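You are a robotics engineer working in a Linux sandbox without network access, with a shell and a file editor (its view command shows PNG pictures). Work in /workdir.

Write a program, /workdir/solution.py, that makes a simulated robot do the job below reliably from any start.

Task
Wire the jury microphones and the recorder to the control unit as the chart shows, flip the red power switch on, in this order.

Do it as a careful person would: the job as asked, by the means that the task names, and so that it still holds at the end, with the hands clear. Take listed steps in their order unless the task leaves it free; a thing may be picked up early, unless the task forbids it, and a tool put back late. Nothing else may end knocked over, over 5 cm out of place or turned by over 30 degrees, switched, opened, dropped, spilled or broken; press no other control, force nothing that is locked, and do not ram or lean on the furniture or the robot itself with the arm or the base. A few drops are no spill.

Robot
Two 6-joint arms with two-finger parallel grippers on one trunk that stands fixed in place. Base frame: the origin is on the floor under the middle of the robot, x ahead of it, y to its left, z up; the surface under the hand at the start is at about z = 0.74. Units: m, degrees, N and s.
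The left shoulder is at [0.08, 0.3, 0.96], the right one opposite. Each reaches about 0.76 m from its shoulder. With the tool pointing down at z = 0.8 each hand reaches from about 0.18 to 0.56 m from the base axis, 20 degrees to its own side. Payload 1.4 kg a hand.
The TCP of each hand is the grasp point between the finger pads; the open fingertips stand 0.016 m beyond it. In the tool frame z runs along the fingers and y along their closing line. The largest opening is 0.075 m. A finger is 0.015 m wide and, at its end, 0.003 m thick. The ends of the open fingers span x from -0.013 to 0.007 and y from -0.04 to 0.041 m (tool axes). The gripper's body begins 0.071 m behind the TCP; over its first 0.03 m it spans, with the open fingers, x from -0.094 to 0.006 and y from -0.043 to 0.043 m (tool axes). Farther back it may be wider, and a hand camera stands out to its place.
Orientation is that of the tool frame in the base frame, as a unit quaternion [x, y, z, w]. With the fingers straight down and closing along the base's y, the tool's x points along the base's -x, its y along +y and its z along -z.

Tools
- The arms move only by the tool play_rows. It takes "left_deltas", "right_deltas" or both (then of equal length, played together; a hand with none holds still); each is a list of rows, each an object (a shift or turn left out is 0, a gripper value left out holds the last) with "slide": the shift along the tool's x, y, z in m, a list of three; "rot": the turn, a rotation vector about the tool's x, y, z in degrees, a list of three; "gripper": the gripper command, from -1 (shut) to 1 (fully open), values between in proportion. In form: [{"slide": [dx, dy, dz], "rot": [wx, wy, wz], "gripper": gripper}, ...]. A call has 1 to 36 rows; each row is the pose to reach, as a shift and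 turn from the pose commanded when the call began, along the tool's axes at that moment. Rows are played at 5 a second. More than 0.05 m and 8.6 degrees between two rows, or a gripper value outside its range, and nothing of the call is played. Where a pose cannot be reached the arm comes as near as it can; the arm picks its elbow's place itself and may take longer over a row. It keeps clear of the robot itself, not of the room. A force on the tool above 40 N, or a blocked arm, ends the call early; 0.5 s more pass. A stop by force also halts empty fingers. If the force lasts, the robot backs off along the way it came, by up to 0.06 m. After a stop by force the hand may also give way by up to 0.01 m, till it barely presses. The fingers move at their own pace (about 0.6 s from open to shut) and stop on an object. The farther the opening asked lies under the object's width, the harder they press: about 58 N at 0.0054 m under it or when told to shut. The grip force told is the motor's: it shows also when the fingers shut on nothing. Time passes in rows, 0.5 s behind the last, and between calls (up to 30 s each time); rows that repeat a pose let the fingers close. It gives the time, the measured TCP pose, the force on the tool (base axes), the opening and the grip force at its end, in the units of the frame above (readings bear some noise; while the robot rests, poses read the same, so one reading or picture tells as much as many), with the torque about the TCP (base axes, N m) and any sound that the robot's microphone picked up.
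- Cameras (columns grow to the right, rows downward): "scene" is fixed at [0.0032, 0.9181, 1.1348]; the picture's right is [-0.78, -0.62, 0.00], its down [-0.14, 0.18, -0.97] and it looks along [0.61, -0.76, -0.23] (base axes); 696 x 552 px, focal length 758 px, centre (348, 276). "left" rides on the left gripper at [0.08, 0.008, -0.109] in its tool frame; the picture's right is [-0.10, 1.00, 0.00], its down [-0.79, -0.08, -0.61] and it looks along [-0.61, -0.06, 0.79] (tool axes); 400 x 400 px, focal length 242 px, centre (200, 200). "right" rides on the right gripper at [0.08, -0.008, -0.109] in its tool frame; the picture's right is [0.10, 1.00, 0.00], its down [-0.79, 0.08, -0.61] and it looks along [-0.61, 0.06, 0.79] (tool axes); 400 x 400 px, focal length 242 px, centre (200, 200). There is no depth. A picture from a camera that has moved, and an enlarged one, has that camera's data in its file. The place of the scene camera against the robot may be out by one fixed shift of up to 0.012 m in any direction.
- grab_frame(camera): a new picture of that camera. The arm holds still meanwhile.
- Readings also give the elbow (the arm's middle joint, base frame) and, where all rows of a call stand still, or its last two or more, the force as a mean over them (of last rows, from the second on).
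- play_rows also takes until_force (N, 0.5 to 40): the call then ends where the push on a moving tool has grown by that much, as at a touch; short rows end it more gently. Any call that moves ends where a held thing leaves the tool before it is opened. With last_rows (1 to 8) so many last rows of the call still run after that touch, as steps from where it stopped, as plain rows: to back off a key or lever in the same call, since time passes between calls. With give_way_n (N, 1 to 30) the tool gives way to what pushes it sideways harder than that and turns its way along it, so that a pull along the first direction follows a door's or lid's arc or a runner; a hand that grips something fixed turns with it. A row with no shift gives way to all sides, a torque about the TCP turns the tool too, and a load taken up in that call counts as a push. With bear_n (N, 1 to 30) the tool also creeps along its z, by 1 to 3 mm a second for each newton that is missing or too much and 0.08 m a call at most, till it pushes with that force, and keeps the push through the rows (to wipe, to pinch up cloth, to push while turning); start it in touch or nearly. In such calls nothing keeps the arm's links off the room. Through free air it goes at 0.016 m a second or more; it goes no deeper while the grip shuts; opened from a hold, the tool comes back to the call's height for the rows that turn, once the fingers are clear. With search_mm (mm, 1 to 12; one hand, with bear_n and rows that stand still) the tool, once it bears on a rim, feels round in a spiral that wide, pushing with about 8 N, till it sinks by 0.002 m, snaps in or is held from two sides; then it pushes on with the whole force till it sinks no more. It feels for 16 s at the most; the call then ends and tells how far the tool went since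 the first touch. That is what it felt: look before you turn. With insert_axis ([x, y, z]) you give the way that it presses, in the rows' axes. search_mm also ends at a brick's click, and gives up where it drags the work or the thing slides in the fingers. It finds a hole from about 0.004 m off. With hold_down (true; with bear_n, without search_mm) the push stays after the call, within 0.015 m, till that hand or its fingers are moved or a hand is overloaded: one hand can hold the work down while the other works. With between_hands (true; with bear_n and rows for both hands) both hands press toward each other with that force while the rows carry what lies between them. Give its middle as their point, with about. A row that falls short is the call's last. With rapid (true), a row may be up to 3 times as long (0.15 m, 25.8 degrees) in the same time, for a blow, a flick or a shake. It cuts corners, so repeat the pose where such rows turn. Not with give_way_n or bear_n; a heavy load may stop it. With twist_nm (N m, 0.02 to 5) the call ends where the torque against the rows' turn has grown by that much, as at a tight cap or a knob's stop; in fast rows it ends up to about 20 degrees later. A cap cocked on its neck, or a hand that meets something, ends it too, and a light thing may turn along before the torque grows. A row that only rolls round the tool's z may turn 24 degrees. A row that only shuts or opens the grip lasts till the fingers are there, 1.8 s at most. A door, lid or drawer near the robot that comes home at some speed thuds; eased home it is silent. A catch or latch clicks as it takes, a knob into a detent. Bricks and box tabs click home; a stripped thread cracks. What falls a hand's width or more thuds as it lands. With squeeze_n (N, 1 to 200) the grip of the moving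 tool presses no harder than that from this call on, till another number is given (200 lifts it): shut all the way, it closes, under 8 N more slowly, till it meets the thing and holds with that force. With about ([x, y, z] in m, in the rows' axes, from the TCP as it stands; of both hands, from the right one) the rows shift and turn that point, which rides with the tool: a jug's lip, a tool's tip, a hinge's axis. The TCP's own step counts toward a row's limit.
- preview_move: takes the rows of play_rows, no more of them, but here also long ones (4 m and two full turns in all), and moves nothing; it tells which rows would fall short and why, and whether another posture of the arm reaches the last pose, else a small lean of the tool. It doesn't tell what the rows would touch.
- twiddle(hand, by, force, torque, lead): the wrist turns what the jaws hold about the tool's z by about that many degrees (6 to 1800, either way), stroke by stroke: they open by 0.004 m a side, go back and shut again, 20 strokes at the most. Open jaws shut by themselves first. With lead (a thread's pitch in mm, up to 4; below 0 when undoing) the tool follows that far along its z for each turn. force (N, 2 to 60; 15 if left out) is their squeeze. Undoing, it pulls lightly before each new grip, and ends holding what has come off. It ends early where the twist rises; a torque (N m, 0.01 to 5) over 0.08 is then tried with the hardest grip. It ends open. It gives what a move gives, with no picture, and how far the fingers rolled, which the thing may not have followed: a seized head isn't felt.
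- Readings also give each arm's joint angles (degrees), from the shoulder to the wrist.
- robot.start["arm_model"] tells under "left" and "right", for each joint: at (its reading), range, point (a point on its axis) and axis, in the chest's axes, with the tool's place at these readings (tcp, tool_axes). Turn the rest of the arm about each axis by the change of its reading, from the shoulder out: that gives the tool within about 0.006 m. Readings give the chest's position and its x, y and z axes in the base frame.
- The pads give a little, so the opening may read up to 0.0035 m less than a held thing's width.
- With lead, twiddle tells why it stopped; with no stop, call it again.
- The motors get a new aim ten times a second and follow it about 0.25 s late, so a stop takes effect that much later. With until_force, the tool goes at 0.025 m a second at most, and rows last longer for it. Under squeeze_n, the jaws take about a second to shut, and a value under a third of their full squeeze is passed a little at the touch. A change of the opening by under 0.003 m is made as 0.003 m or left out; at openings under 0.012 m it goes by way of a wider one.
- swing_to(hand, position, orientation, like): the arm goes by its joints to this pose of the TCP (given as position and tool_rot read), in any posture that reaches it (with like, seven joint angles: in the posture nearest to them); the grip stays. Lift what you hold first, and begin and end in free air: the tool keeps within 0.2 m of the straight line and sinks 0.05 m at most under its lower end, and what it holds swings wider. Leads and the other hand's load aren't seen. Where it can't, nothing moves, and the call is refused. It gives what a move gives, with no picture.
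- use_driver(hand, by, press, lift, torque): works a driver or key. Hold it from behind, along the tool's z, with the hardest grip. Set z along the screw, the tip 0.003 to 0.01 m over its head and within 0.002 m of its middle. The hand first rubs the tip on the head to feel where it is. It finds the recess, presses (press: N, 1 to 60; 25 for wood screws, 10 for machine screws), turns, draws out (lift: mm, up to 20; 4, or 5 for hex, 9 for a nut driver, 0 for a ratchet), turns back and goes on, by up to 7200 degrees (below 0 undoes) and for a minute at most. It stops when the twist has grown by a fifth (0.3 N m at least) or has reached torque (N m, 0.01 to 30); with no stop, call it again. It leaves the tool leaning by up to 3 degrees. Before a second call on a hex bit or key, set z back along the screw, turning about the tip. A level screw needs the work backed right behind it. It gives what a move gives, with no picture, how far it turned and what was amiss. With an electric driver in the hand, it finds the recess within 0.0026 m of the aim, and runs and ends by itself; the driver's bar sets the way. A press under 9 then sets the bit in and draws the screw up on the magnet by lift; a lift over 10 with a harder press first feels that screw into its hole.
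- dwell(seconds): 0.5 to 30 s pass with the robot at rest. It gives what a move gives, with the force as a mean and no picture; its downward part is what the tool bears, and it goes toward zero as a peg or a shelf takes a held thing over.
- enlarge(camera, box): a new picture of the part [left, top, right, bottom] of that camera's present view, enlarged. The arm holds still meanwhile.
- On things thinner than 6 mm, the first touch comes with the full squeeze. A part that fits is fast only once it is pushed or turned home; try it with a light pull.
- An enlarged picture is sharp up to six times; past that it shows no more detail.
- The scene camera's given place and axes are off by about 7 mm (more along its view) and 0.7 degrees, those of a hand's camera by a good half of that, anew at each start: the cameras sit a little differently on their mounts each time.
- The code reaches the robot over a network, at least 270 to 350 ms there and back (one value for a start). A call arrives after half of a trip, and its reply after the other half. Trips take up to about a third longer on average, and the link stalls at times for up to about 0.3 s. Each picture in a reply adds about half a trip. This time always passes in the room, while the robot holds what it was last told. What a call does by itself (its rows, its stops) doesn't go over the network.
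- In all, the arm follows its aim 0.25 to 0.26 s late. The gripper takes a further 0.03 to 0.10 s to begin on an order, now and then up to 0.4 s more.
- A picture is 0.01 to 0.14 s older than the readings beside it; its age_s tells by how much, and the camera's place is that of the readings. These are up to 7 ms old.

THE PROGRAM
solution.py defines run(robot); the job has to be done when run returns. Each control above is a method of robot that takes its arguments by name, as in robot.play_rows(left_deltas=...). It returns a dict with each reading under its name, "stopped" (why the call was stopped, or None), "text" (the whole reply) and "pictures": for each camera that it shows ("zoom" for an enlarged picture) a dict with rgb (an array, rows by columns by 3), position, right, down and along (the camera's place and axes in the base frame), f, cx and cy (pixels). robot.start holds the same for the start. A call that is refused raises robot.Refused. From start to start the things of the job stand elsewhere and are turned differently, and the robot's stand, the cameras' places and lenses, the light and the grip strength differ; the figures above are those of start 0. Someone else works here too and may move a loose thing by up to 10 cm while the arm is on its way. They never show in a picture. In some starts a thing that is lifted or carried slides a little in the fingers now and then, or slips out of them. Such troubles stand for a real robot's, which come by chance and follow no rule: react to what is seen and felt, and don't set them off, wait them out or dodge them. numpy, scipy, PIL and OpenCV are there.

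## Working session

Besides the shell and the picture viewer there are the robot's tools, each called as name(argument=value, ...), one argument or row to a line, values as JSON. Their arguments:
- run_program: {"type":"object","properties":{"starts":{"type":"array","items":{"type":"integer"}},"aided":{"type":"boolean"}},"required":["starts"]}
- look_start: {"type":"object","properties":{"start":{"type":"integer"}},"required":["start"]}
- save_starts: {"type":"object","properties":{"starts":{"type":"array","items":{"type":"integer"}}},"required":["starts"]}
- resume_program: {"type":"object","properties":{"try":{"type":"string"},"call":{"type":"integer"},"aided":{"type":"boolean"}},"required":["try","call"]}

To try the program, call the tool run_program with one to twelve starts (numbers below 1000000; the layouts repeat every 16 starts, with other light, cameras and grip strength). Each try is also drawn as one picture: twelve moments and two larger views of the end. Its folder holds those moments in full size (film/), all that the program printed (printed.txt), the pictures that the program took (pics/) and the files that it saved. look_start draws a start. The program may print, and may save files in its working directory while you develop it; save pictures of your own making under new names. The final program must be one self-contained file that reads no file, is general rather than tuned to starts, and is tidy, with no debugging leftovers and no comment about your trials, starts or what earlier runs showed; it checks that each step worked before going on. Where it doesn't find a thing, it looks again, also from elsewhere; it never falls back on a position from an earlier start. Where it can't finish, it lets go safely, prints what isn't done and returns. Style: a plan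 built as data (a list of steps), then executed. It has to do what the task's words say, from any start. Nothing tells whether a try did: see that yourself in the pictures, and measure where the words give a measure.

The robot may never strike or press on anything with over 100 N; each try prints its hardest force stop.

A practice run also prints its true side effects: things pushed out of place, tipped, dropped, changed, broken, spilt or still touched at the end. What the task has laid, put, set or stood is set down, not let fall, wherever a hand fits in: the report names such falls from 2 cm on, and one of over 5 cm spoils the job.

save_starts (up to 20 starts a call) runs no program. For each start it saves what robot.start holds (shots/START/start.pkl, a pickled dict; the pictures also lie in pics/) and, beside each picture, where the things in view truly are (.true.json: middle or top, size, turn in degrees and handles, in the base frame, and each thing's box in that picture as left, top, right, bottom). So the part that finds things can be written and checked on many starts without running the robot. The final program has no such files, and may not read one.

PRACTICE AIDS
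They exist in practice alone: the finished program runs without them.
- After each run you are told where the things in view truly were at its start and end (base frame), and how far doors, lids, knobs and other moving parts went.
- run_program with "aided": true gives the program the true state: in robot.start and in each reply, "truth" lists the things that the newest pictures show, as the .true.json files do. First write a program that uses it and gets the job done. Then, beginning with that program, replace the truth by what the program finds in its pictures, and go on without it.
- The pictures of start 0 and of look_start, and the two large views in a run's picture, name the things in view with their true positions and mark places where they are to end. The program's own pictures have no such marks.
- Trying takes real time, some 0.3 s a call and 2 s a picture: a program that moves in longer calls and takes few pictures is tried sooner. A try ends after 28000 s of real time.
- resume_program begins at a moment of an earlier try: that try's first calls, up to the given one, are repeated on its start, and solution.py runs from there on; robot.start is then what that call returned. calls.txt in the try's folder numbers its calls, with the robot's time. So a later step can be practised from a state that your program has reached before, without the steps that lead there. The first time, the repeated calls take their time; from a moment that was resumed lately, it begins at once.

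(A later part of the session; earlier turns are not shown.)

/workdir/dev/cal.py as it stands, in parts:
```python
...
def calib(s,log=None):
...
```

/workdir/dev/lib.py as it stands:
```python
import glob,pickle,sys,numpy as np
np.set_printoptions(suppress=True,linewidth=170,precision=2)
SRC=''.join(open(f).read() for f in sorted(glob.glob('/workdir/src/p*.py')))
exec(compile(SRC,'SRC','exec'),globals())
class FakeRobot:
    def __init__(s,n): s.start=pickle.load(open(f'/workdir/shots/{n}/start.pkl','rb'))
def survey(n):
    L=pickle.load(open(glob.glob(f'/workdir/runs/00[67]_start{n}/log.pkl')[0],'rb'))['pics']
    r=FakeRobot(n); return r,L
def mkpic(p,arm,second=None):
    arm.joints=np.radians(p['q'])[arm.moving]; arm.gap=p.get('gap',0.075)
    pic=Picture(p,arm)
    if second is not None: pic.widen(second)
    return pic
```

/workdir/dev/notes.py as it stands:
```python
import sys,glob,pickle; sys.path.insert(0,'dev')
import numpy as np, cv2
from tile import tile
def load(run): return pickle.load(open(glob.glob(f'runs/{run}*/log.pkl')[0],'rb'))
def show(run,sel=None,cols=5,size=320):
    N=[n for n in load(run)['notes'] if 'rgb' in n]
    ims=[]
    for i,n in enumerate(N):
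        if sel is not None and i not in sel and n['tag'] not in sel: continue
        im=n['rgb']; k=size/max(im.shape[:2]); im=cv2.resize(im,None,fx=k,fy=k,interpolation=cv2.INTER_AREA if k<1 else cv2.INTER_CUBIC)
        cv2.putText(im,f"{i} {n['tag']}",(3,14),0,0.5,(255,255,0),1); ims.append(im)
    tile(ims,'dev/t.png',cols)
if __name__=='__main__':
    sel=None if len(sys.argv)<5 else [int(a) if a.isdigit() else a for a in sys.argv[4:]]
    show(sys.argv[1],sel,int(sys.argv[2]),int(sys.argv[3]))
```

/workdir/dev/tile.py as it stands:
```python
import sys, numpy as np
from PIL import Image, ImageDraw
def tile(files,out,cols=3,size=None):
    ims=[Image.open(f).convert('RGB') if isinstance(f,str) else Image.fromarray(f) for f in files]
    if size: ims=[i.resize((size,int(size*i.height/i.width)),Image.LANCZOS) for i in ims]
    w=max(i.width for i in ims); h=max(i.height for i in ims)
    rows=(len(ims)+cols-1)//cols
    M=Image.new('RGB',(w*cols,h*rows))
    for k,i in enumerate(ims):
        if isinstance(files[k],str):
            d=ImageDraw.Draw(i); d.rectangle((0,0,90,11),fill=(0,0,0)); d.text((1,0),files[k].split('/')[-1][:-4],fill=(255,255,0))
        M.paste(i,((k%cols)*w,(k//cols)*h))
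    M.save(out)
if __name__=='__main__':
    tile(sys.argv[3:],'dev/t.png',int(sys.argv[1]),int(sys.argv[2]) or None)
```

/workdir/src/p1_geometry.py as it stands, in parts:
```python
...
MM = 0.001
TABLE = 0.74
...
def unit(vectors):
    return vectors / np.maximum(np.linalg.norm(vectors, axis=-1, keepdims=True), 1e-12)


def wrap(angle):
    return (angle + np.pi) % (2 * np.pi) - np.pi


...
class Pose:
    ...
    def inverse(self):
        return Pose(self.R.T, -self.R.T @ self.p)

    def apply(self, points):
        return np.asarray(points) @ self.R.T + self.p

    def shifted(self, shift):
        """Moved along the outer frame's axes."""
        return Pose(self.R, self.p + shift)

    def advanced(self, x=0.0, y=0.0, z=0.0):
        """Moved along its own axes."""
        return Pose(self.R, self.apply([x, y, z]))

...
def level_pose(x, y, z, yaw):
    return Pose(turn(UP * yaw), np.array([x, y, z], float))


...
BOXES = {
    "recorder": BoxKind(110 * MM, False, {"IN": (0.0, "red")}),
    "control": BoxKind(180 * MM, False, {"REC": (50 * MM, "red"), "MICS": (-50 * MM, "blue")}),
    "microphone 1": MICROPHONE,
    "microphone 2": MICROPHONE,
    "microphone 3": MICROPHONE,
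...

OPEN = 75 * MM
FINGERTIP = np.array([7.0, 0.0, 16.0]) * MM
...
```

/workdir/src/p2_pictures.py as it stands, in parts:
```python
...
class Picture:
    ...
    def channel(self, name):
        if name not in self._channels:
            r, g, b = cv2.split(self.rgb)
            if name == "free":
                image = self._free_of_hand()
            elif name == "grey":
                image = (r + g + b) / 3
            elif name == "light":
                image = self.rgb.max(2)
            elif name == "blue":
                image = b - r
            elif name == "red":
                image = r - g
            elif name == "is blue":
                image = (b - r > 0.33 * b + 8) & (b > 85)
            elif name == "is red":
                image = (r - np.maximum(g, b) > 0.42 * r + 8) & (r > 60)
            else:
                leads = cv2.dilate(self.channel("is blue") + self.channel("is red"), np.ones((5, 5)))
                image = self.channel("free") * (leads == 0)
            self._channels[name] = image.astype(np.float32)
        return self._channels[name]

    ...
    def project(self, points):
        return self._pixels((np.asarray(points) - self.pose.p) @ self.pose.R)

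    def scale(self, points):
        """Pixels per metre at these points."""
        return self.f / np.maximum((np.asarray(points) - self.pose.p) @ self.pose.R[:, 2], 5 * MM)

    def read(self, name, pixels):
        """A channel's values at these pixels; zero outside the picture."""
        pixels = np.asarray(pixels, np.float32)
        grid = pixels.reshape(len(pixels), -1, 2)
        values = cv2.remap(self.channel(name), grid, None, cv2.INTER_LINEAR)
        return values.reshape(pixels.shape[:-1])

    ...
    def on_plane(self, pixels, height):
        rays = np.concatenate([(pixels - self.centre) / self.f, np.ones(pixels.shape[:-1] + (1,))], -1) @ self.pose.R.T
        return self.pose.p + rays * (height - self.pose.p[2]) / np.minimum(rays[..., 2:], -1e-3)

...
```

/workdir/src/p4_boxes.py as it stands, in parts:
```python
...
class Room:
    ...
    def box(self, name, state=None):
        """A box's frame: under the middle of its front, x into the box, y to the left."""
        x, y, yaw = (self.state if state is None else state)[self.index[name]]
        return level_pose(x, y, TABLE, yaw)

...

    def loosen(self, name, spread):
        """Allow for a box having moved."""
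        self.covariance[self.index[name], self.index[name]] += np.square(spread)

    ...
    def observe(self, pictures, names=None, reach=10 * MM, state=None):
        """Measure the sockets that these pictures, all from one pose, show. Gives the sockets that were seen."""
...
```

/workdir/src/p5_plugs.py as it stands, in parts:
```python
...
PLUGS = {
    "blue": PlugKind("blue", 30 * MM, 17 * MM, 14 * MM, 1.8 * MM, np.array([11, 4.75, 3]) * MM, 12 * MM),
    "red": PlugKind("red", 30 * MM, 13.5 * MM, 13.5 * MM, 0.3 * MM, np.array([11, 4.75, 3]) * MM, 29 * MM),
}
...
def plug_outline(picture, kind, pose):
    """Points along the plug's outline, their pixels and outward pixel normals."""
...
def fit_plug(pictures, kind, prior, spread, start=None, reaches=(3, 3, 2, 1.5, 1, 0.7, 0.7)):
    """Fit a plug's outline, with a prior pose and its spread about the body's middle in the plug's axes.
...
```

View /workdir/dev/t.png

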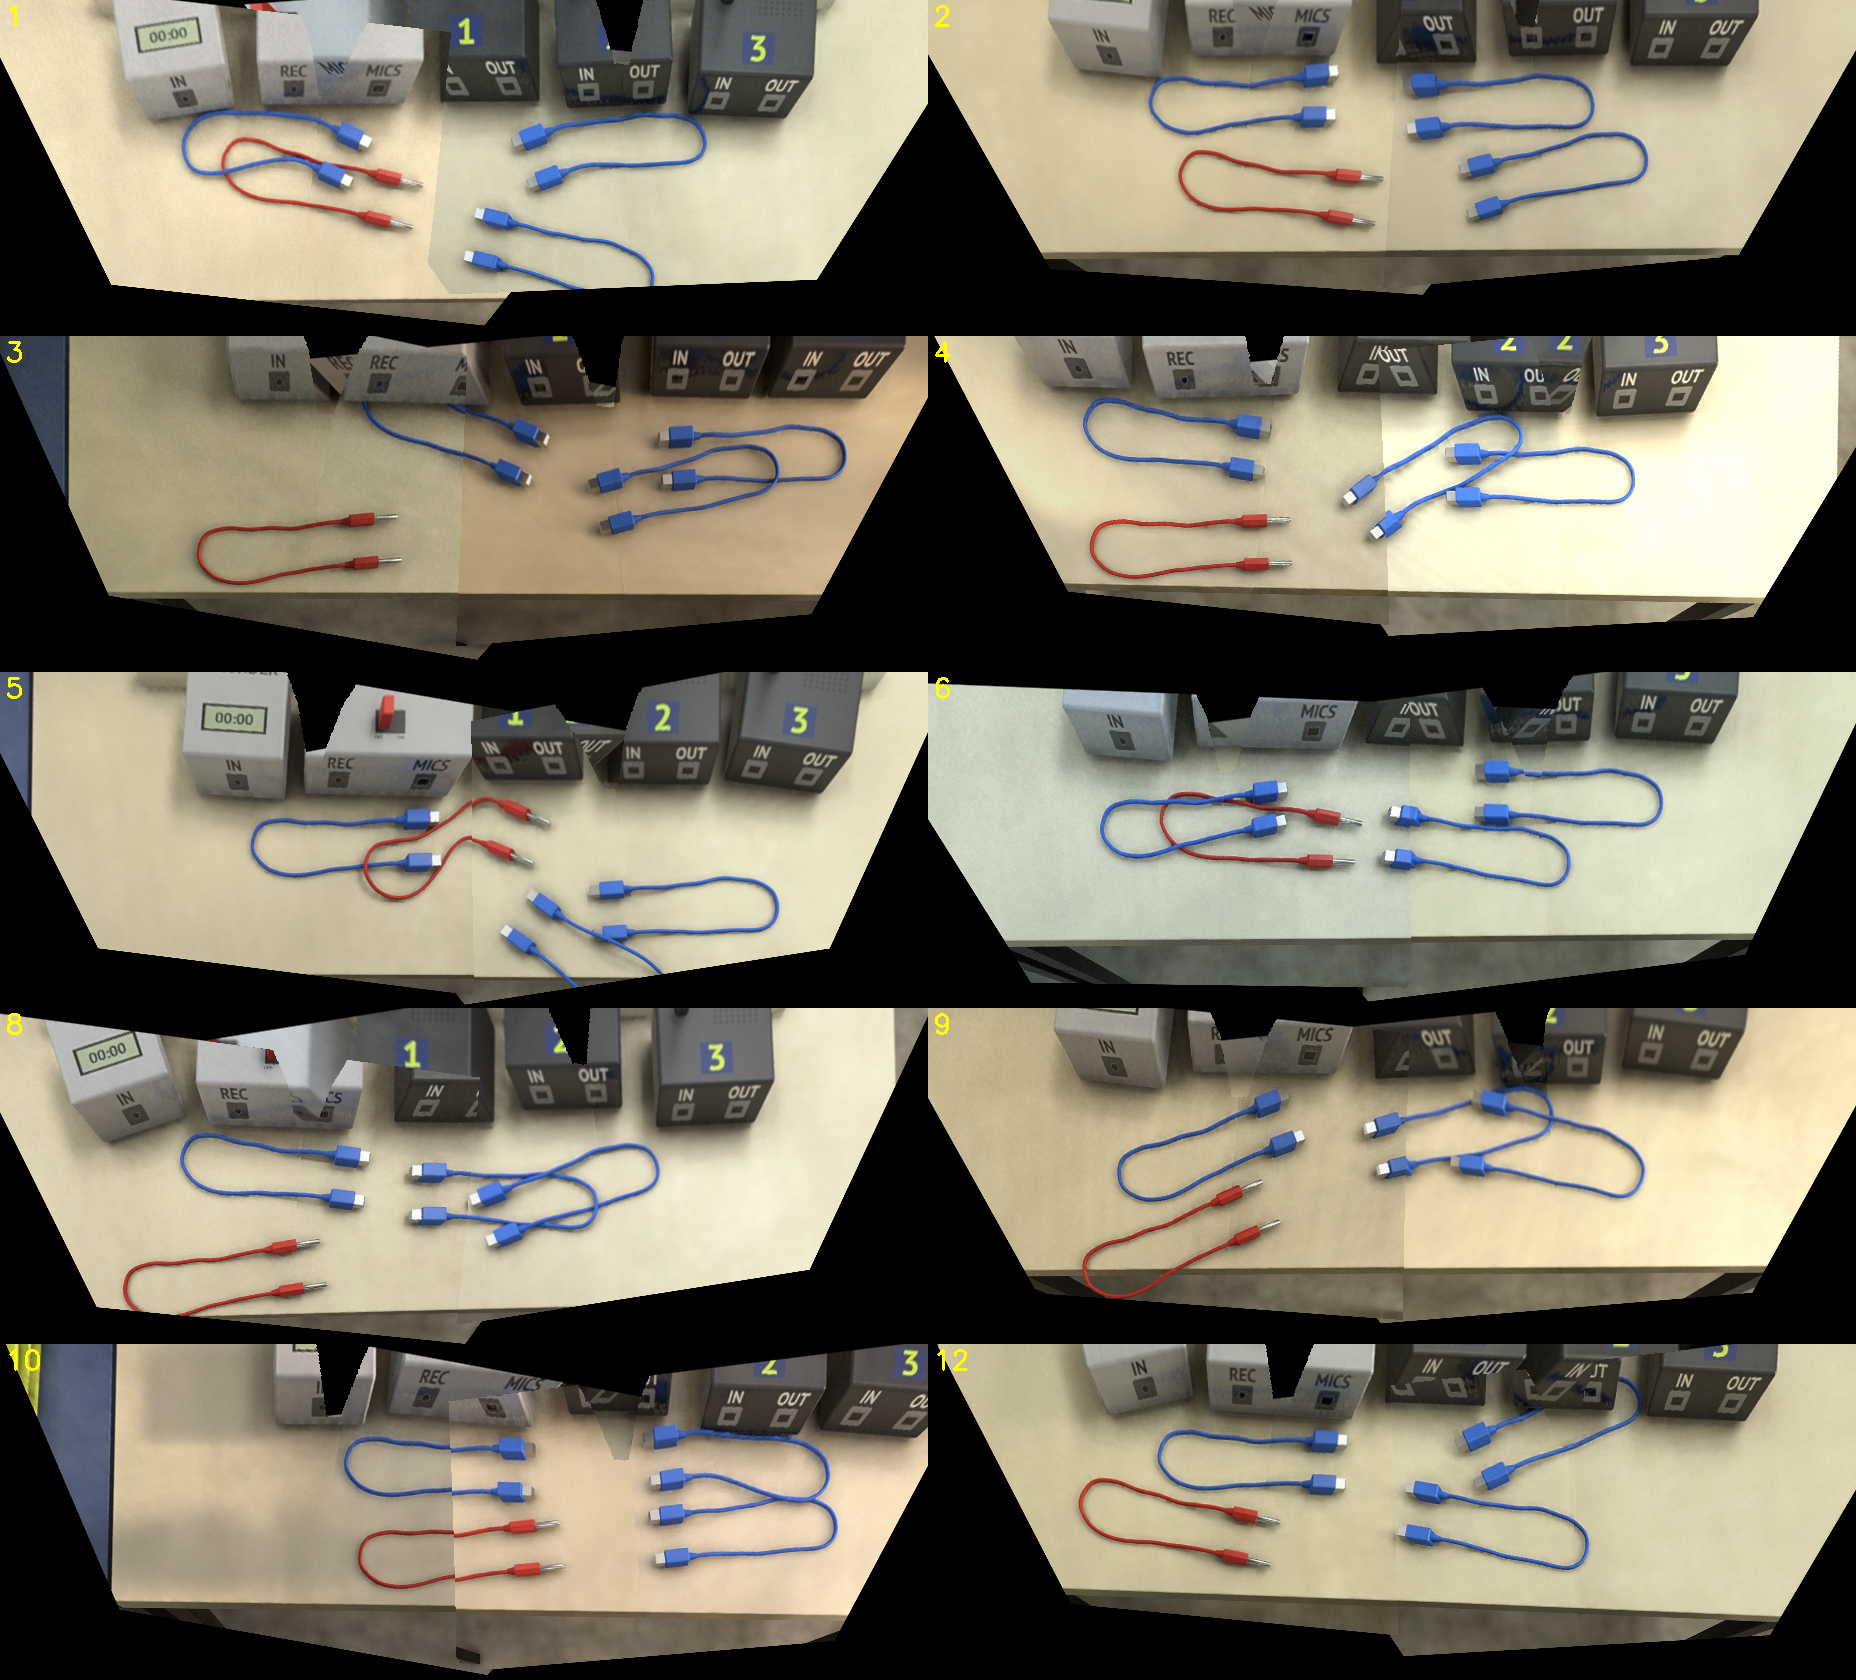

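```bash
cd /workdir; export OMP_NUM_THREADS=1 OPENBLAS_NUM_THREADS=1
cat >> src/p5_plugs.py <<'E'


def slide_outline(picture, kind, pose, reach):
    """Slide the plug's outline over the picture, at its height. Gives the best score and the pose there."""
    _, pixels, normals = plug_outline(picture, kind, pose)
    middle, name = pose.apply(kind.middle), "is " + kind.colour
    pitch = MM * picture.scale(middle)
    steps = np.arange(-reach / MM, reach / MM + 0.1) * pitch
    shifts = np.stack(np.meshgrid(steps, steps), -1).reshape(-1, 1, 2)
    inside, outside = (picture.read(name, pixels + shifts + way * 1.3 * pitch * normals) for way in (-1, 1))
    cable, tip = (picture.read(name, picture.project(pose.apply(np.outer(places, [1, 0, 0]))) + shifts).mean(1)
                  for places in (-kind.tail + np.array([6, 3, 0, -3]) * MM, np.array([8, 10, 12]) * MM))
    scores = 0.8 * (inside * (1 - 0.7 * outside)).mean(1) + 0.2 * (cable - tip)
    best = picture.on_plane(picture.project(middle) + shifts[scores.argmax(), 0], middle[2])
    return scores.max(), pose.shifted(best - middle)


@dataclass
class Plug:
    """A loose plug as it was last seen."""
    kind: PlugKind
    pose: Pose
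    score: float

    @property
    def middle(self):
        return self.pose.apply(self.kind.middle)


LYING = np.r_[20 * MM, 20 * MM, 1.5 * MM, np.radians([6, 3, 25])]


def sight_plugs(picture, kind, allowed):
    """The plugs of this kind that lie on the table, at places that the given test allows."""
    mask = picture.channel("is " + kind.colour) * picture.channel("free")
    thickness = cv2.GaussianBlur(cv2.distanceTransform(mask.astype(np.uint8), cv2.DIST_L2, 5), (0, 0), 1.5)
    rows, columns = np.nonzero((thickness > 2) & (thickness == ndimage.maximum_filter(thickness, 7)))
    middles = picture.on_plane(np.c_[columns, rows].astype(float), TABLE + kind.height / 2)
    radii = thickness[rows, columns] / picture.scale(middles)
    tried, plugs = [], []
    for radius, middle in sorted(zip(radii, middles), key=lambda spot: -spot[0]):
        if radius < 3.8 * MM or not allowed(middle) or any(np.linalg.norm(middle - other) < 9 * MM for other in tried):
            continue
        tried.append(middle)
        guesses = [slide_outline(picture, kind, level_pose(*middle, yaw).advanced(*-kind.middle), 8 * MM)
                   for yaw in np.radians(np.arange(0, 360, 12))]
        pose = max(guesses, key=lambda guess: guess[0])[1]
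        pose, agreed = fit_plug([picture], kind, pose, LYING, reaches=(2.5, 2, 1.5, 1.5))
        plugs.append(Plug(kind, pose, (slide_outline(picture, kind, pose, MM)[0] + agreed) / 2))
    return plugs


def distinct_plugs(plugs, least=0.55):
    kept = []
    for plug in sorted(plugs, key=lambda plug: -plug.score):
        if plug.score > least and all(np.linalg.norm(plug.middle - other.middle) > 16 * MM for other in kept):
            kept.append(plug)
    return kept
E
cat > dev/det.py <<'E'
import sys; sys.path.insert(0,'dev')
from cal import *
from tile import tile
def tplugs(s):
    out=[]
    for c in ('scene','left','right'):
        for x in json.load(open(f'shots/{s}/pics/000_{c}.true.json'))['things']:
            if 'plug' in x['name'] and not any(np.allclose(x['centre'],o['centre']) for o in out): out.append(x)
    return out
def in_front(room,p):
    for n in room.known:
        l=room.box(n).inverse().apply(p)
        if l[0]>-0.004 and abs(l[1])<BOXES[n].width/2+0.03: return False
    return p[0]<0.62
if __name__=='__main__':
  for s in map(int,sys.argv[1:]):
    room,arms,L=calib(s); pics=[]
    for side,A in arms.items():
        P=[p for p in L if p['side']==side]; pic=mkpic(P[1],A,P[2]); room.observe([pic]); pics.append(pic)
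    t0=time.time(); line=''
    for kind in PLUGS.values():
        allp=[p for pic in pics for p in sight_plugs(pic,kind,lambda q:in_front(room,q))]
        T=[t for t in tplugs(s) if kind.colour in t['name']]
        for p in distinct_plugs(allp,0.3):
            c=p.pose.apply([(kind.tip-kind.tail)/2,0,0]); t=min(T,key=lambda t:np.linalg.norm(c-t['centre']))
            d=np.linalg.norm(c-t['centre'])*1000; dy=np.degrees(wrap(p.pose.yaw-np.radians(t['yaw']+90)))
            line+=' %s%.2f(%d,%d)'%(kind.colour[0],p.score,d,dy)
    print(s,line,'%.1fs'%(time.time()-t0))
E
python dev/det.py 0 1 2 3 4 5 6 7 & python dev/det.py 8 9 10 11 12 13 14 15 > /tmp/b; wait; cat /tmp/b
```

```text
0  b1.00(3,0) b1.00(4,0) b1.00(2,0) b1.00(2,0) b0.87(4,-2) b0.69(7,1) r0.98(2,0) r0.97(3,0) 1.1s
1  b1.00(2,1) b1.00(2,1) b1.00(1,0) b0.92(3,0) b0.90(2,0) b0.88(2,0) r0.98(1,0) r0.96(2,-1) 1.2s
2  b1.00(13,1) b0.99(13,0) b0.99(12,0) b0.99(11,0) b0.98(11,0) b0.97(12,0) r0.99(12,0) r0.98(13,2) 1.4s
3  b0.88(5,-1) b0.88(5,0) b0.83(2,0) b0.82(3,0) b0.74(4,3) b0.70(5,1) r0.99(4,0) r0.97(3,0) 1.3s
4  b1.00(9,0) b1.00(10,0) b1.00(10,-1) b0.99(13,1) b0.98(13,0) b0.94(8,-1) r1.00(10,-1) r0.99(10,0) 1.1s
5  b1.00(8,0) b0.98(83,-41) b0.97(117,-39) b0.97(7,0) b0.94(7,0) b0.71(9,0) b0.37(63,-161) r0.96(8,0) r0.93(8,1) 1.4s
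6  b1.00(7,-1) b1.00(8,0) b1.00(6,0) b0.99(8,0) b0.97(6,0) b0.89(10,0) b0.41(471,-8) b0.35(454,-97) r0.92(8,0) r0.91(7,-1) 1.8s
7  b1.00(5,2) b1.00(4,1) b1.00(4,2) b0.98(3,2) b0.97(2,1) b0.96(2,1) r0.99(2,2) r0.98(2,1) 1.1s
8  b1.00(8,1) b0.99(8,0) b0.99(9,0) b0.98(10,0) b0.94(10,0) b0.89(6,2) b0.44(48,167) r0.99(11,1) r0.99(10,2) 1.3s
9  b0.96(3,1) b0.95(3,0) b0.95(2,1) b0.93(3,1) b0.87(1,0) b0.87(1,0) r1.00(3,1) r0.99(3,1) 1.3s
10  b0.96(13,0) b0.96(12,-4) b0.94(10,0) b0.93(9,0) b0.89(12,1) b0.88(12,1) r1.00(10,0) r0.98(10,1) 1.3s
11  b1.00(4,2) b1.00(4,1) b0.89(3,0) b0.88(2,1) b0.78(4,-1) b0.73(3,0) r0.98(1,0) r0.93(1,-1) 1.3s
12  b1.00(15,-4) b0.99(16,-4) b0.99(13,-2) b0.97(11,-2) b0.94(18,-1) b0.90(17,-1) r0.99(17,-1) r0.99(16,-1) 1.2s
13  b1.00(2,0) b1.00(2,1) b1.00(3,0) b0.99(3,0) b0.96(5,-1) b0.94(4,0) r0.98(5,0) r0.98(6,0) 1.2s
14  b1.00(6,0) b1.00(5,0) b1.00(7,0) b1.00(5,0) b0.94(5,0) b0.80(5,0) r1.00(6,1) r0.98(6,2) 1.4s
15  b1.00(5,0) b1.00(6,0) b0.98(6,-1) b0.96(7,-1) b0.94(6,-1) b0.92(8,-2) r0.99(7,0) r0.95(6,0) 1.3s
```

```bash
cd /workdir; export OMP_NUM_THREADS=1 OPENBLAS_NUM_THREADS=1
cat > /tmp/v.py <<'E'
import sys; sys.path.insert(0,'dev')
from det import *
ims=[]
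for s,side in ((0,'left'),(3,'right'),(11,'right'),(6,'left')):
    room,arms,L=calib(s); A=arms[side]; P=[p for p in L if p['side']==side]; pic=mkpic(P[1],A,P[2])
    im=pic.rgb.clip(0,255).astype(np.uint8); m=im.copy(); m[pic.channel('is blue')>0]=(0,255,0); m[pic.channel('is red')>0]=(255,0,255)
    ims+=[im,m]
    r,g,b=cv2.split(pic.rgb); k=cv2.erode(((b-r>0.4*b)&(b>40)).astype(np.uint8),np.ones((5,5)))>0
    print(s,np.percentile(b[k],[2,10,50,90]),np.percentile((r/b)[k],[10,50,90]),np.percentile((g/b)[k],[10,50,90]))
tile(ims,'dev/t.png',2)
E
python /tmp/v.py
```

```text
0 [103.54 121.99 216.3  239.  ] [0.31 0.39 0.55] [0.52 0.56 0.66]
3 [ 78.6   86.37 141.   151.  ] [0.32 0.37 0.43] [0.55 0.57 0.6 ]
11 [ 87.72 113.28 180.21 191.65] [0.31 0.34 0.4 ] [0.54 0.56 0.59]
6 [101.   116.52 147.54 235.  ] [0.27 0.38 0.57] [0.5  0.58 0.72]/tmp/v.py:9: RuntimeWarning: divide by zero encountered in divide
  print(s,np.percentile(b[k],[2,10,50,90]),np.percentile((r/b)[k],[10,50,90]),np.percentile((g/b)[k],[10,50,90]))
/tmp/v.py:9: RuntimeWarning: invalid value encountered in divide
  print(s,np.percentile(b[k],[2,10,50,90]),np.percentile((r/b)[k],[10,50,90]),np.percentile((g/b)[k],[10,50,90]))
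```

View /workdir/dev/t.png

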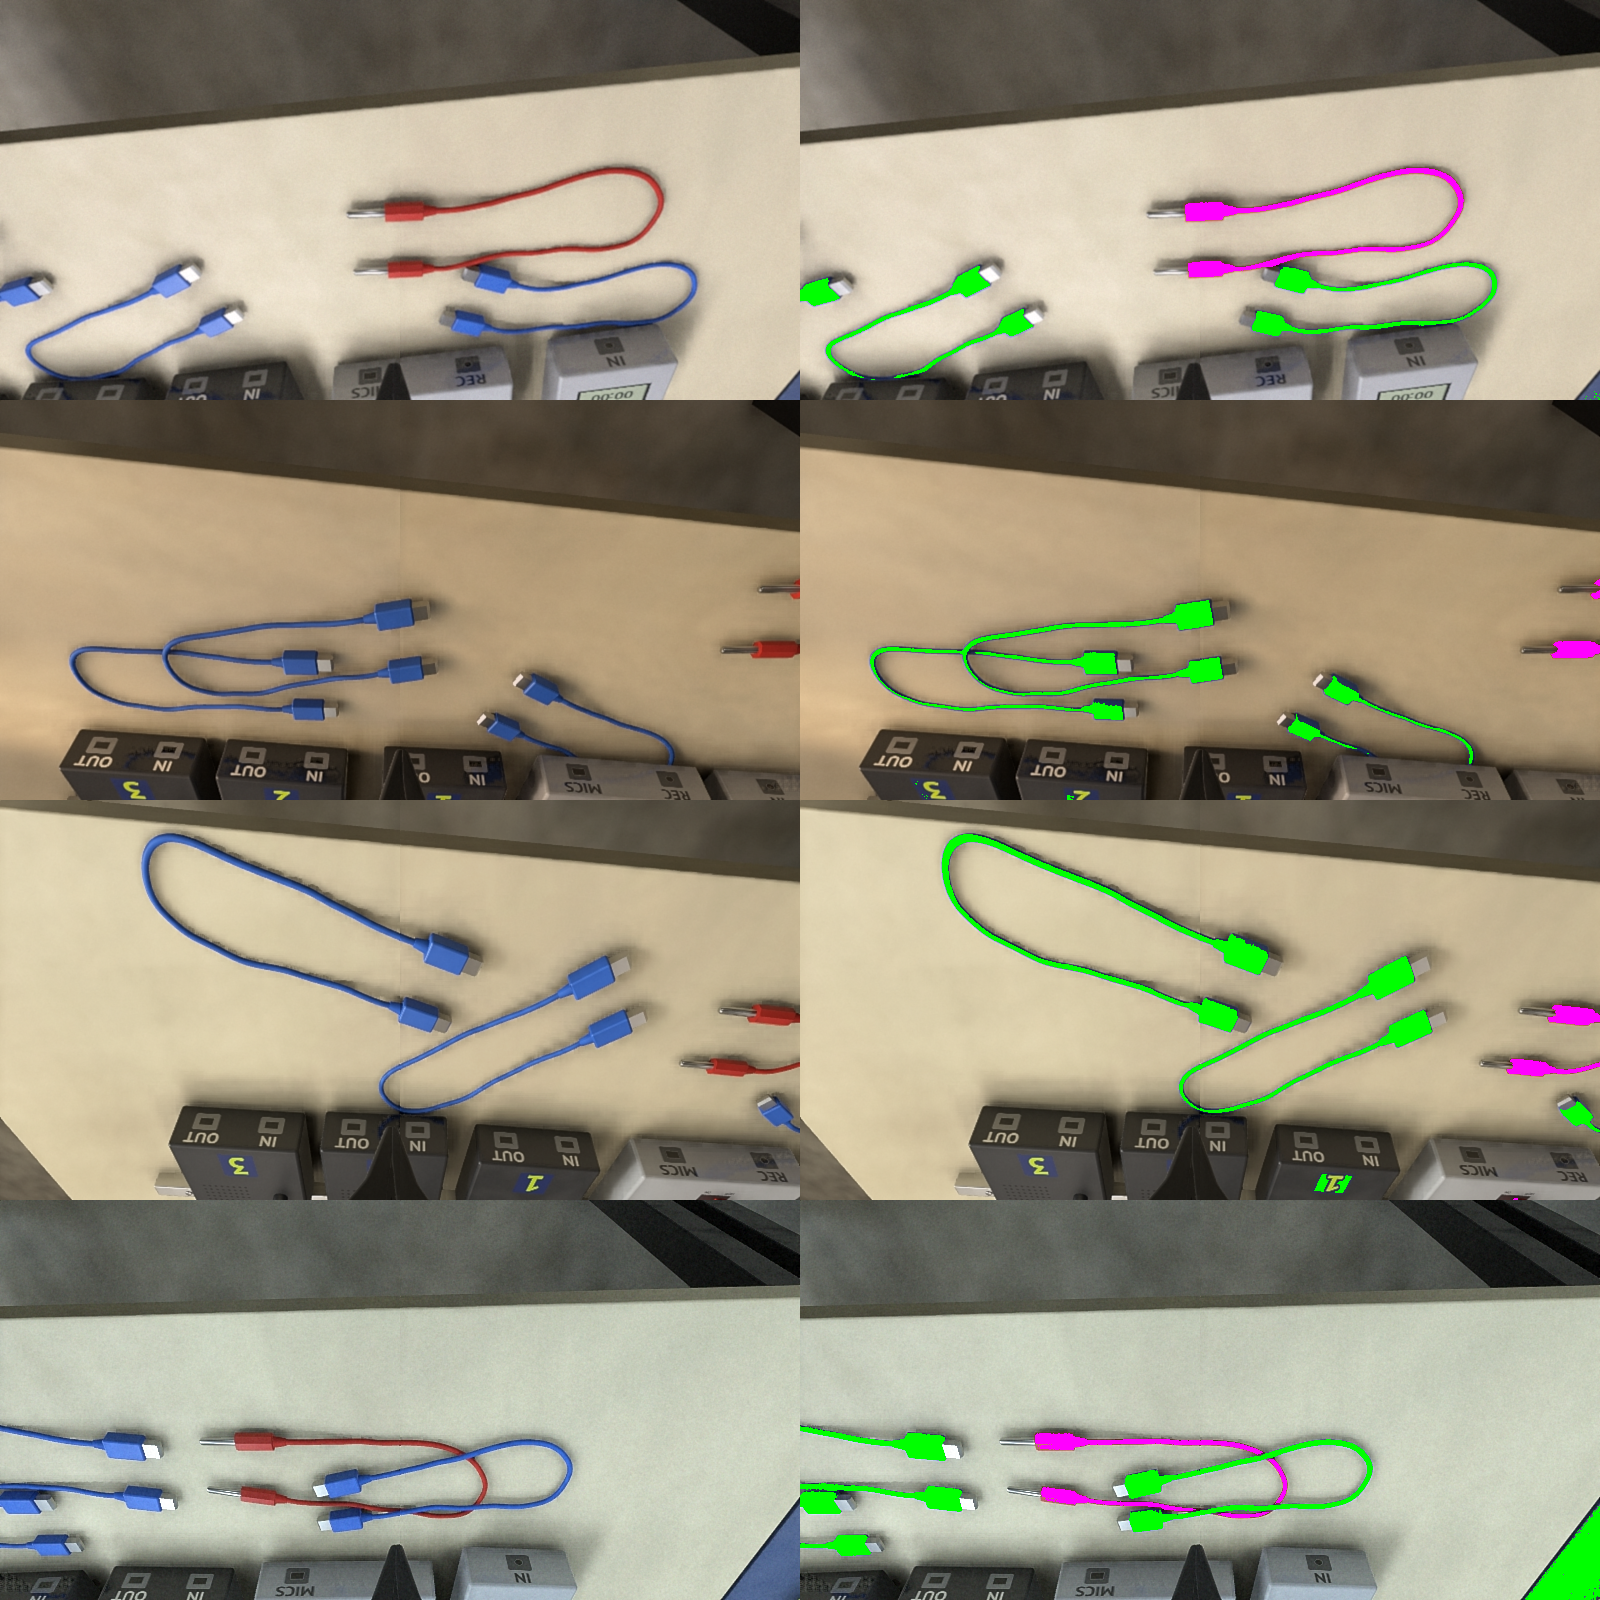

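```bash
cd /workdir; export OMP_NUM_THREADS=1 OPENBLAS_NUM_THREADS=1
python - <<'E'
s=open('src/p2_pictures.py').read()
s=s.replace("(b - r > 0.33 * b + 8) & (b > 85)","(b - r > 0.28 * b + 8) & (b > 50)").replace("0.42 * r + 8) & (r > 60)","0.38 * r + 8) & (r > 45)")
s=s.replace("""                leads = cv2.dilate(self.channel("is blue") + self.channel("is red"), np.ones((5, 5)))
""","""                leads = self.channel("is blue") * (b > 85) + self.channel("is red") * (r > 60)
                leads = cv2.dilate(leads, np.ones((5, 5)))
""")
open('src/p2_pictures.py','w').write(s)
E
cat >> src/p5_plugs.py <<'E'


def trace_cable(picture, kind, start, ends, in_open):
    """Follow the cable from one plug for a lead's length. Gives the misfit of its ending at each other plug."""
    height, stride = TABLE + 3 * MM, 6 * MM

    def tail(pose):
        here, beyond = picture.on_plane(picture.project(pose.apply(kind.stub[[0, 16]] * [1, 0, 0])), height)
        return complex(*here[:2]), complex(*unit(beyond - here)[:2])

    def miss(places):
        points = np.stack([places.real, places.imag, np.full(places.shape, height)], -1)
        pixels = picture.project(points)
        other = picture.read("is red" if kind.colour == "blue" else "is blue", pixels)
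        shown = picture.read("free", pixels) * (1 - other) * in_open(points)
        return (1 - picture.read("is " + kind.colour, pixels)) * (0.3 + 0.7 * shown)

    goals, goal_headings = np.array([tail(end) for end in ends]).T[:, :, None]
    bends = np.radians([-36, -22, -12, -5, 0, 5, 12, 22, 36])
    place, heading = tail(start)
    places, headings, costs = place + 1j * heading * np.arange(-1, 2) * MM, np.full(3, heading), np.zeros(3)
    best = np.full(len(ends), np.inf)
    for length in np.arange(stride, 1.25 * CABLE, stride):
        headings = headings[:, None] * np.exp(1j * bends)
        places = places[:, None] + stride * headings
        costs = costs[:, None] + 2.5 * bends ** 2 + miss(places) + miss(places - stride / 2 * headings)
        order = np.argsort(costs, axis=None)
        places, headings, costs = (values.ravel()[order] for values in (places, headings, costs))
        cells = np.round(places / (2.5 * MM)) + 1e4 * np.round(np.angle(headings) / 0.2)
        keep = np.sort(np.unique(cells, return_index=True)[1])[:1500]
        places, headings, costs = places[keep], headings[keep], costs[keep]
        arrival = (np.abs(places - goals) / (4 * MM)) ** 2 + (np.abs(headings + goal_headings) / 0.5) ** 2
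        best = np.minimum(best, (costs + arrival).min(1) + ((length - CABLE) / (18 * MM)) ** 2)
    return best


def side_by_side(one, other):
    """How unlike the two ends of a lead that was laid down in a U these plugs lie."""
    along, across, _ = one.pose.R.T @ (other.middle - one.middle)
    return ((along / (20 * MM)) ** 2 + ((abs(across) - 55 * MM) / (14 * MM)) ** 2
            + (wrap(one.pose.yaw - other.pose.yaw) / 0.3) ** 2)


def pairings(items):
    """All ways to pair these items off; of an odd number, one is left over."""
    if len(items) % 2:
        for spare in items:
            yield from pairings([item for item in items if item != spare])
    elif not items:
        yield []
    else:
        for mate in items[1:]:
            for rest in pairings([item for item in items[1:] if item != mate]):
                yield [(items[0], mate)] + rest
E
sed -i 's/^OPEN = 75 \* MM/CABLE = 350 * MM\n\nOPEN = 75 * MM/' src/p1_geometry.py
python - <<'E'
s=open('src/p4_boxes.py').read()
s=s.replace('''    def loosen(self''','''    def in_open(self, points):
        """Whether these points of the table lie in front of the row of boxes."""
        clear = points[..., 0] < max(self.box(name).p[0] for name in self.known) + 0.04
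        for name in self.known:
            local = self.box(name).inverse().apply(points)
            clear &= (local[..., 0] < -3 * MM) | (np.abs(local[..., 1]) > BOXES[name].width / 2 + 15 * MM)
        return clear

    def loosen(self''')
open('src/p4_boxes.py','w').write(s)
E
cat > dev/pairtest.py <<'E'
import sys; sys.path.insert(0,'dev')
from det import *
for s in map(int,sys.argv[1:]):
    room,arms,L=calib(s); pics=[]
    for side,A in arms.items():
        P=[p for p in L if p['side']==side]; pic=mkpic(P[1],A,P[2]); room.observe([pic]); pics.append(pic)
    t0=time.time(); kind=PLUGS['blue']
    allp=distinct_plugs([p for pic in pics for p in sight_plugs(pic,kind,room.in_open)],0.3); pl=allp[:6]
    C=np.min([[trace_cable(pic,kind,a.pose,[b.pose for b in pl],room.in_open) for a in pl] for pic in pics],0); C=np.minimum(C,C.T)
    S=np.array([[side_by_side(a,b) for b in pl] for a in pl])
    M=list(pairings(list(range(len(pl)))))
    ct=np.array([sum(min(C[p],40) for p in m) for m in M]); cs=np.array([sum(min(S[p],15) for p in m) for m in M])
    print(s,np.round([p.score for p in allp],2),'same' if ct.argmin()==cs.argmin() else 'DIFF','trace',[round(C[p],1) for p in M[cs.argmin()]],np.sort(ct)[:2],'side',np.sort(cs)[:2],'%.1fs'%(time.time()-t0))
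E
python dev/pairtest.py 0 1 2 3 4 5 6 7 & python dev/pairtest.py 8 9 10 11 12 13 14 15 > /tmp/b; wait; cat /tmp/b
```

```text
0 [1.   1.   1.   1.   0.88 0.83] same trace [np.float64(8.8), np.float64(7.1), np.float64(9.2)] [25.04 80.85] side [ 0.04 30.  ] 4.7s
1 [1.   1.   1.   0.97 0.93 0.91] same trace [np.float64(16.2), np.float64(9.0), np.float64(9.2)] [34.27 88.96] side [ 0.02 26.  ] 4.6s
2 [1.   1.   1.   0.99 0.99 0.99] same trace [np.float64(8.7), np.float64(9.5), np.float64(10.6)] [28.71 57.53] side [ 0.77 22.35] 4.5s
3 [0.98 0.98 0.94 0.93 0.88 0.86] same trace [np.float64(15.6), np.float64(8.7), np.float64(8.4)] [32.77 36.71] side [ 0.08 30.01] 4.7s
4 [1.   1.   1.   1.   0.99 0.94] same trace [np.float64(9.2), np.float64(8.2), np.float64(8.6)] [26.01 50.2 ] side [ 0.05 30.  ] 4.6s
5 [1.   1.   1.   1.   0.98 0.75] same trace [np.float64(275.4), np.float64(11.5), np.float64(8.5)] [60.03 88.52] side [ 0.02 30.  ] 4.5s
6 [1.   1.   1.   1.   0.95 0.92] same trace [np.float64(10.5), np.float64(8.4), np.float64(9.3)] [28.28 64.69] side [ 1.54 30.04] 4.6s
7 [1.   1.   1.   1.   1.   0.99] same trace [np.float64(12.6), np.float64(14.0), np.float64(21.7)] [48.22 92.61] side [ 0.02 30.01] 4.5s
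8 [1.   1.   1.   1.   1.   0.89 0.43 0.39] DIFF trace [np.float64(9.0), np.float64(8.5), np.float64(8.0)] [19.23 25.5 ] side [ 0.08 26.72] 5.0s
9 [1.   1.   0.98 0.98 0.88 0.87] same trace [np.float64(10.4), np.float64(13.6), np.float64(10.4)] [34.39 53.85] side [ 3.89 30.01] 5.0s
10 [1.   0.99 0.97 0.97 0.92 0.9 ] same trace [np.float64(9.0), np.float64(8.7), np.float64(7.4)] [25.09 25.6 ] side [ 0.19 15.81] 4.4s
11 [1.   1.   1.   1.   0.84 0.81] same trace [np.float64(8.9), np.float64(9.0), np.float64(9.4)] [27.35 70.94] side [ 0.03 30.  ] 4.6s
12 [1.   1.   1.   1.   0.99 0.99] same trace [np.float64(10.4), np.float64(18.6), np.float64(10.1)] [39.05 60.92] side [ 0.03 27.87] 4.7s
13 [1.   1.   1.   1.   1.   1.   0.39] DIFF trace [np.float64(8.6), np.float64(10.5), np.float64(9.5)] [16.57 28.6 ] side [ 0.41 23.45] 4.7s
14 [1.   1.   1.   1.   1.   0.92] same trace [np.float64(9.1), np.float64(8.5), np.float64(9.2)] [26.7  80.04] side [ 0.01 30.  ] 4.6s
15 [1.   1.   1.   1.   0.97 0.92] same trace [np.float64(8.7), np.float64(8.6), np.float64(7.6)] [24.89 50.81] side [ 0.03 30.  ] 4.8s
```

```bash
cd /workdir; export OMP_NUM_THREADS=1 OPENBLAS_NUM_THREADS=1
cat > /tmp/l.py <<'E'
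import sys; sys.path.insert(0,'dev')
from det import *
import lib
for s in (0,2,11,14):
    room,arms,L=calib(s); pics=[]
    for side,A in arms.items():
        P=[p for p in L if p['side']==side]; pic=mkpic(P[1],A,P[2]); room.observe([pic]); pics.append(pic)
    for kind in PLUGS.values():
        pl=distinct_plugs([p for pic in pics for p in sight_plugs(pic,kind,room.in_open)])
        a=pl[0]; b=min(pl[1:],key=lambda b:side_by_side(a,b)); out=[]
        for c in (330,350,370,385,400,415,430):
            lib.CABLE=c*MM; out.append(min(trace_cable(pic,kind,a.pose,[b.pose],room.in_open)[0] for pic in pics))
        print(s,kind.colour,np.round(out,1))
E
python /tmp/l.py
```

```text
0 blue [15.7  8.8  4.3  2.6  2.3  3.3  5.3]
0 red [18.  10.7  5.5  3.2  2.3  2.8  4.7]
2 blue [15.6  8.7  4.2  2.5  2.2  3.3  5.6]
2 red [18.2 10.5  5.3  3.1  2.2  2.7  4.4]
11 blue [15.8  8.9  4.5  2.7  2.3  2.8  4.7]
11 red [18.1 11.   5.8  3.5  2.6  3.1  5. ]
14 blue [15.2  9.1  4.7  2.9  2.1  2.6  4.5]
14 red [17.8 10.2  5.   2.7  1.9  2.4  4.3]
```

```bash
cd /workdir; export OMP_NUM_THREADS=1 OPENBLAS_NUM_THREADS=1
sed -i 's/^CABLE = 350/CABLE = 400/' src/p1_geometry.py
python dev/pairtest.py 3 5 8 9 10 13 | sed 's/np.float64//g'
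python - <<'E'
import sys; sys.path.insert(0,'dev')
from notes import *
from PIL import Image
N=[n for n in load('008')['notes'] if 'rgb' in n]
L=pickle.load(open('runs/005_start0/log.pkl','rb')); L=L['pics'] if isinstance(L,dict) else L
tile([N[5]['rgb'][150:470,260:580],np.array(Image.open('start0/pics/000_scene.png').convert('RGB'))[60:380,280:600],L[20]['rgb']],'dev/t.png',3,600)
print(N[4]['tool'],N[4]['pose'])
E
```

```text
3 [0.98 0.98 0.94 0.93 0.88 0.86] same trace [(15.7), (2.2), (2.4)] [20.33 60.43] side [ 0.08 30.01] 5.5s
5 [1.   1.   1.   1.   0.98 0.75] same trace [(341.9), (3.2), (2.0)] [45.22 70.09] side [ 0.02 30.  ] 5.6s
8 [1.   1.   1.   1.   1.   0.89 0.43 0.39] same trace [(2.4), (2.0), (2.0)] [ 6.37 34.33] side [ 0.08 26.72] 5.6s
9 [1.   1.   0.98 0.98 0.88 0.87] same trace [(2.1), (9.7), (2.1)] [13.85 53.45] side [ 3.89 30.01] 5.4s
10 [1.   0.99 0.97 0.97 0.92 0.9 ] DIFF trace [(2.2), (2.1), (2.1)] [6.13 6.4 ] side [ 0.19 15.81] 4.7s
13 [1.   1.   1.   1.   1.   1.   0.39] same trace [(2.2), (2.0), (2.0)] [ 6.09 27.89] side [ 0.41 23.45] 5.3s
(array([[-0.8652879 , -0.06357013,  0.49722801],
       [-0.05594875,  0.99797599,  0.03022695],
       [-0.49814315, -0.00166427, -0.86709321]]), array([0.48054113, 0.25972599, 0.77598733])) (array([[ 0.02305662,  0.38143596,  0.92410768],
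       [ 0.9985908 , -0.05298241, -0.0030459 ],
       [ 0.04779964,  0.92287565, -0.38212004]]), array([0.35370458, 0.26158906, 0.82469557]))
```

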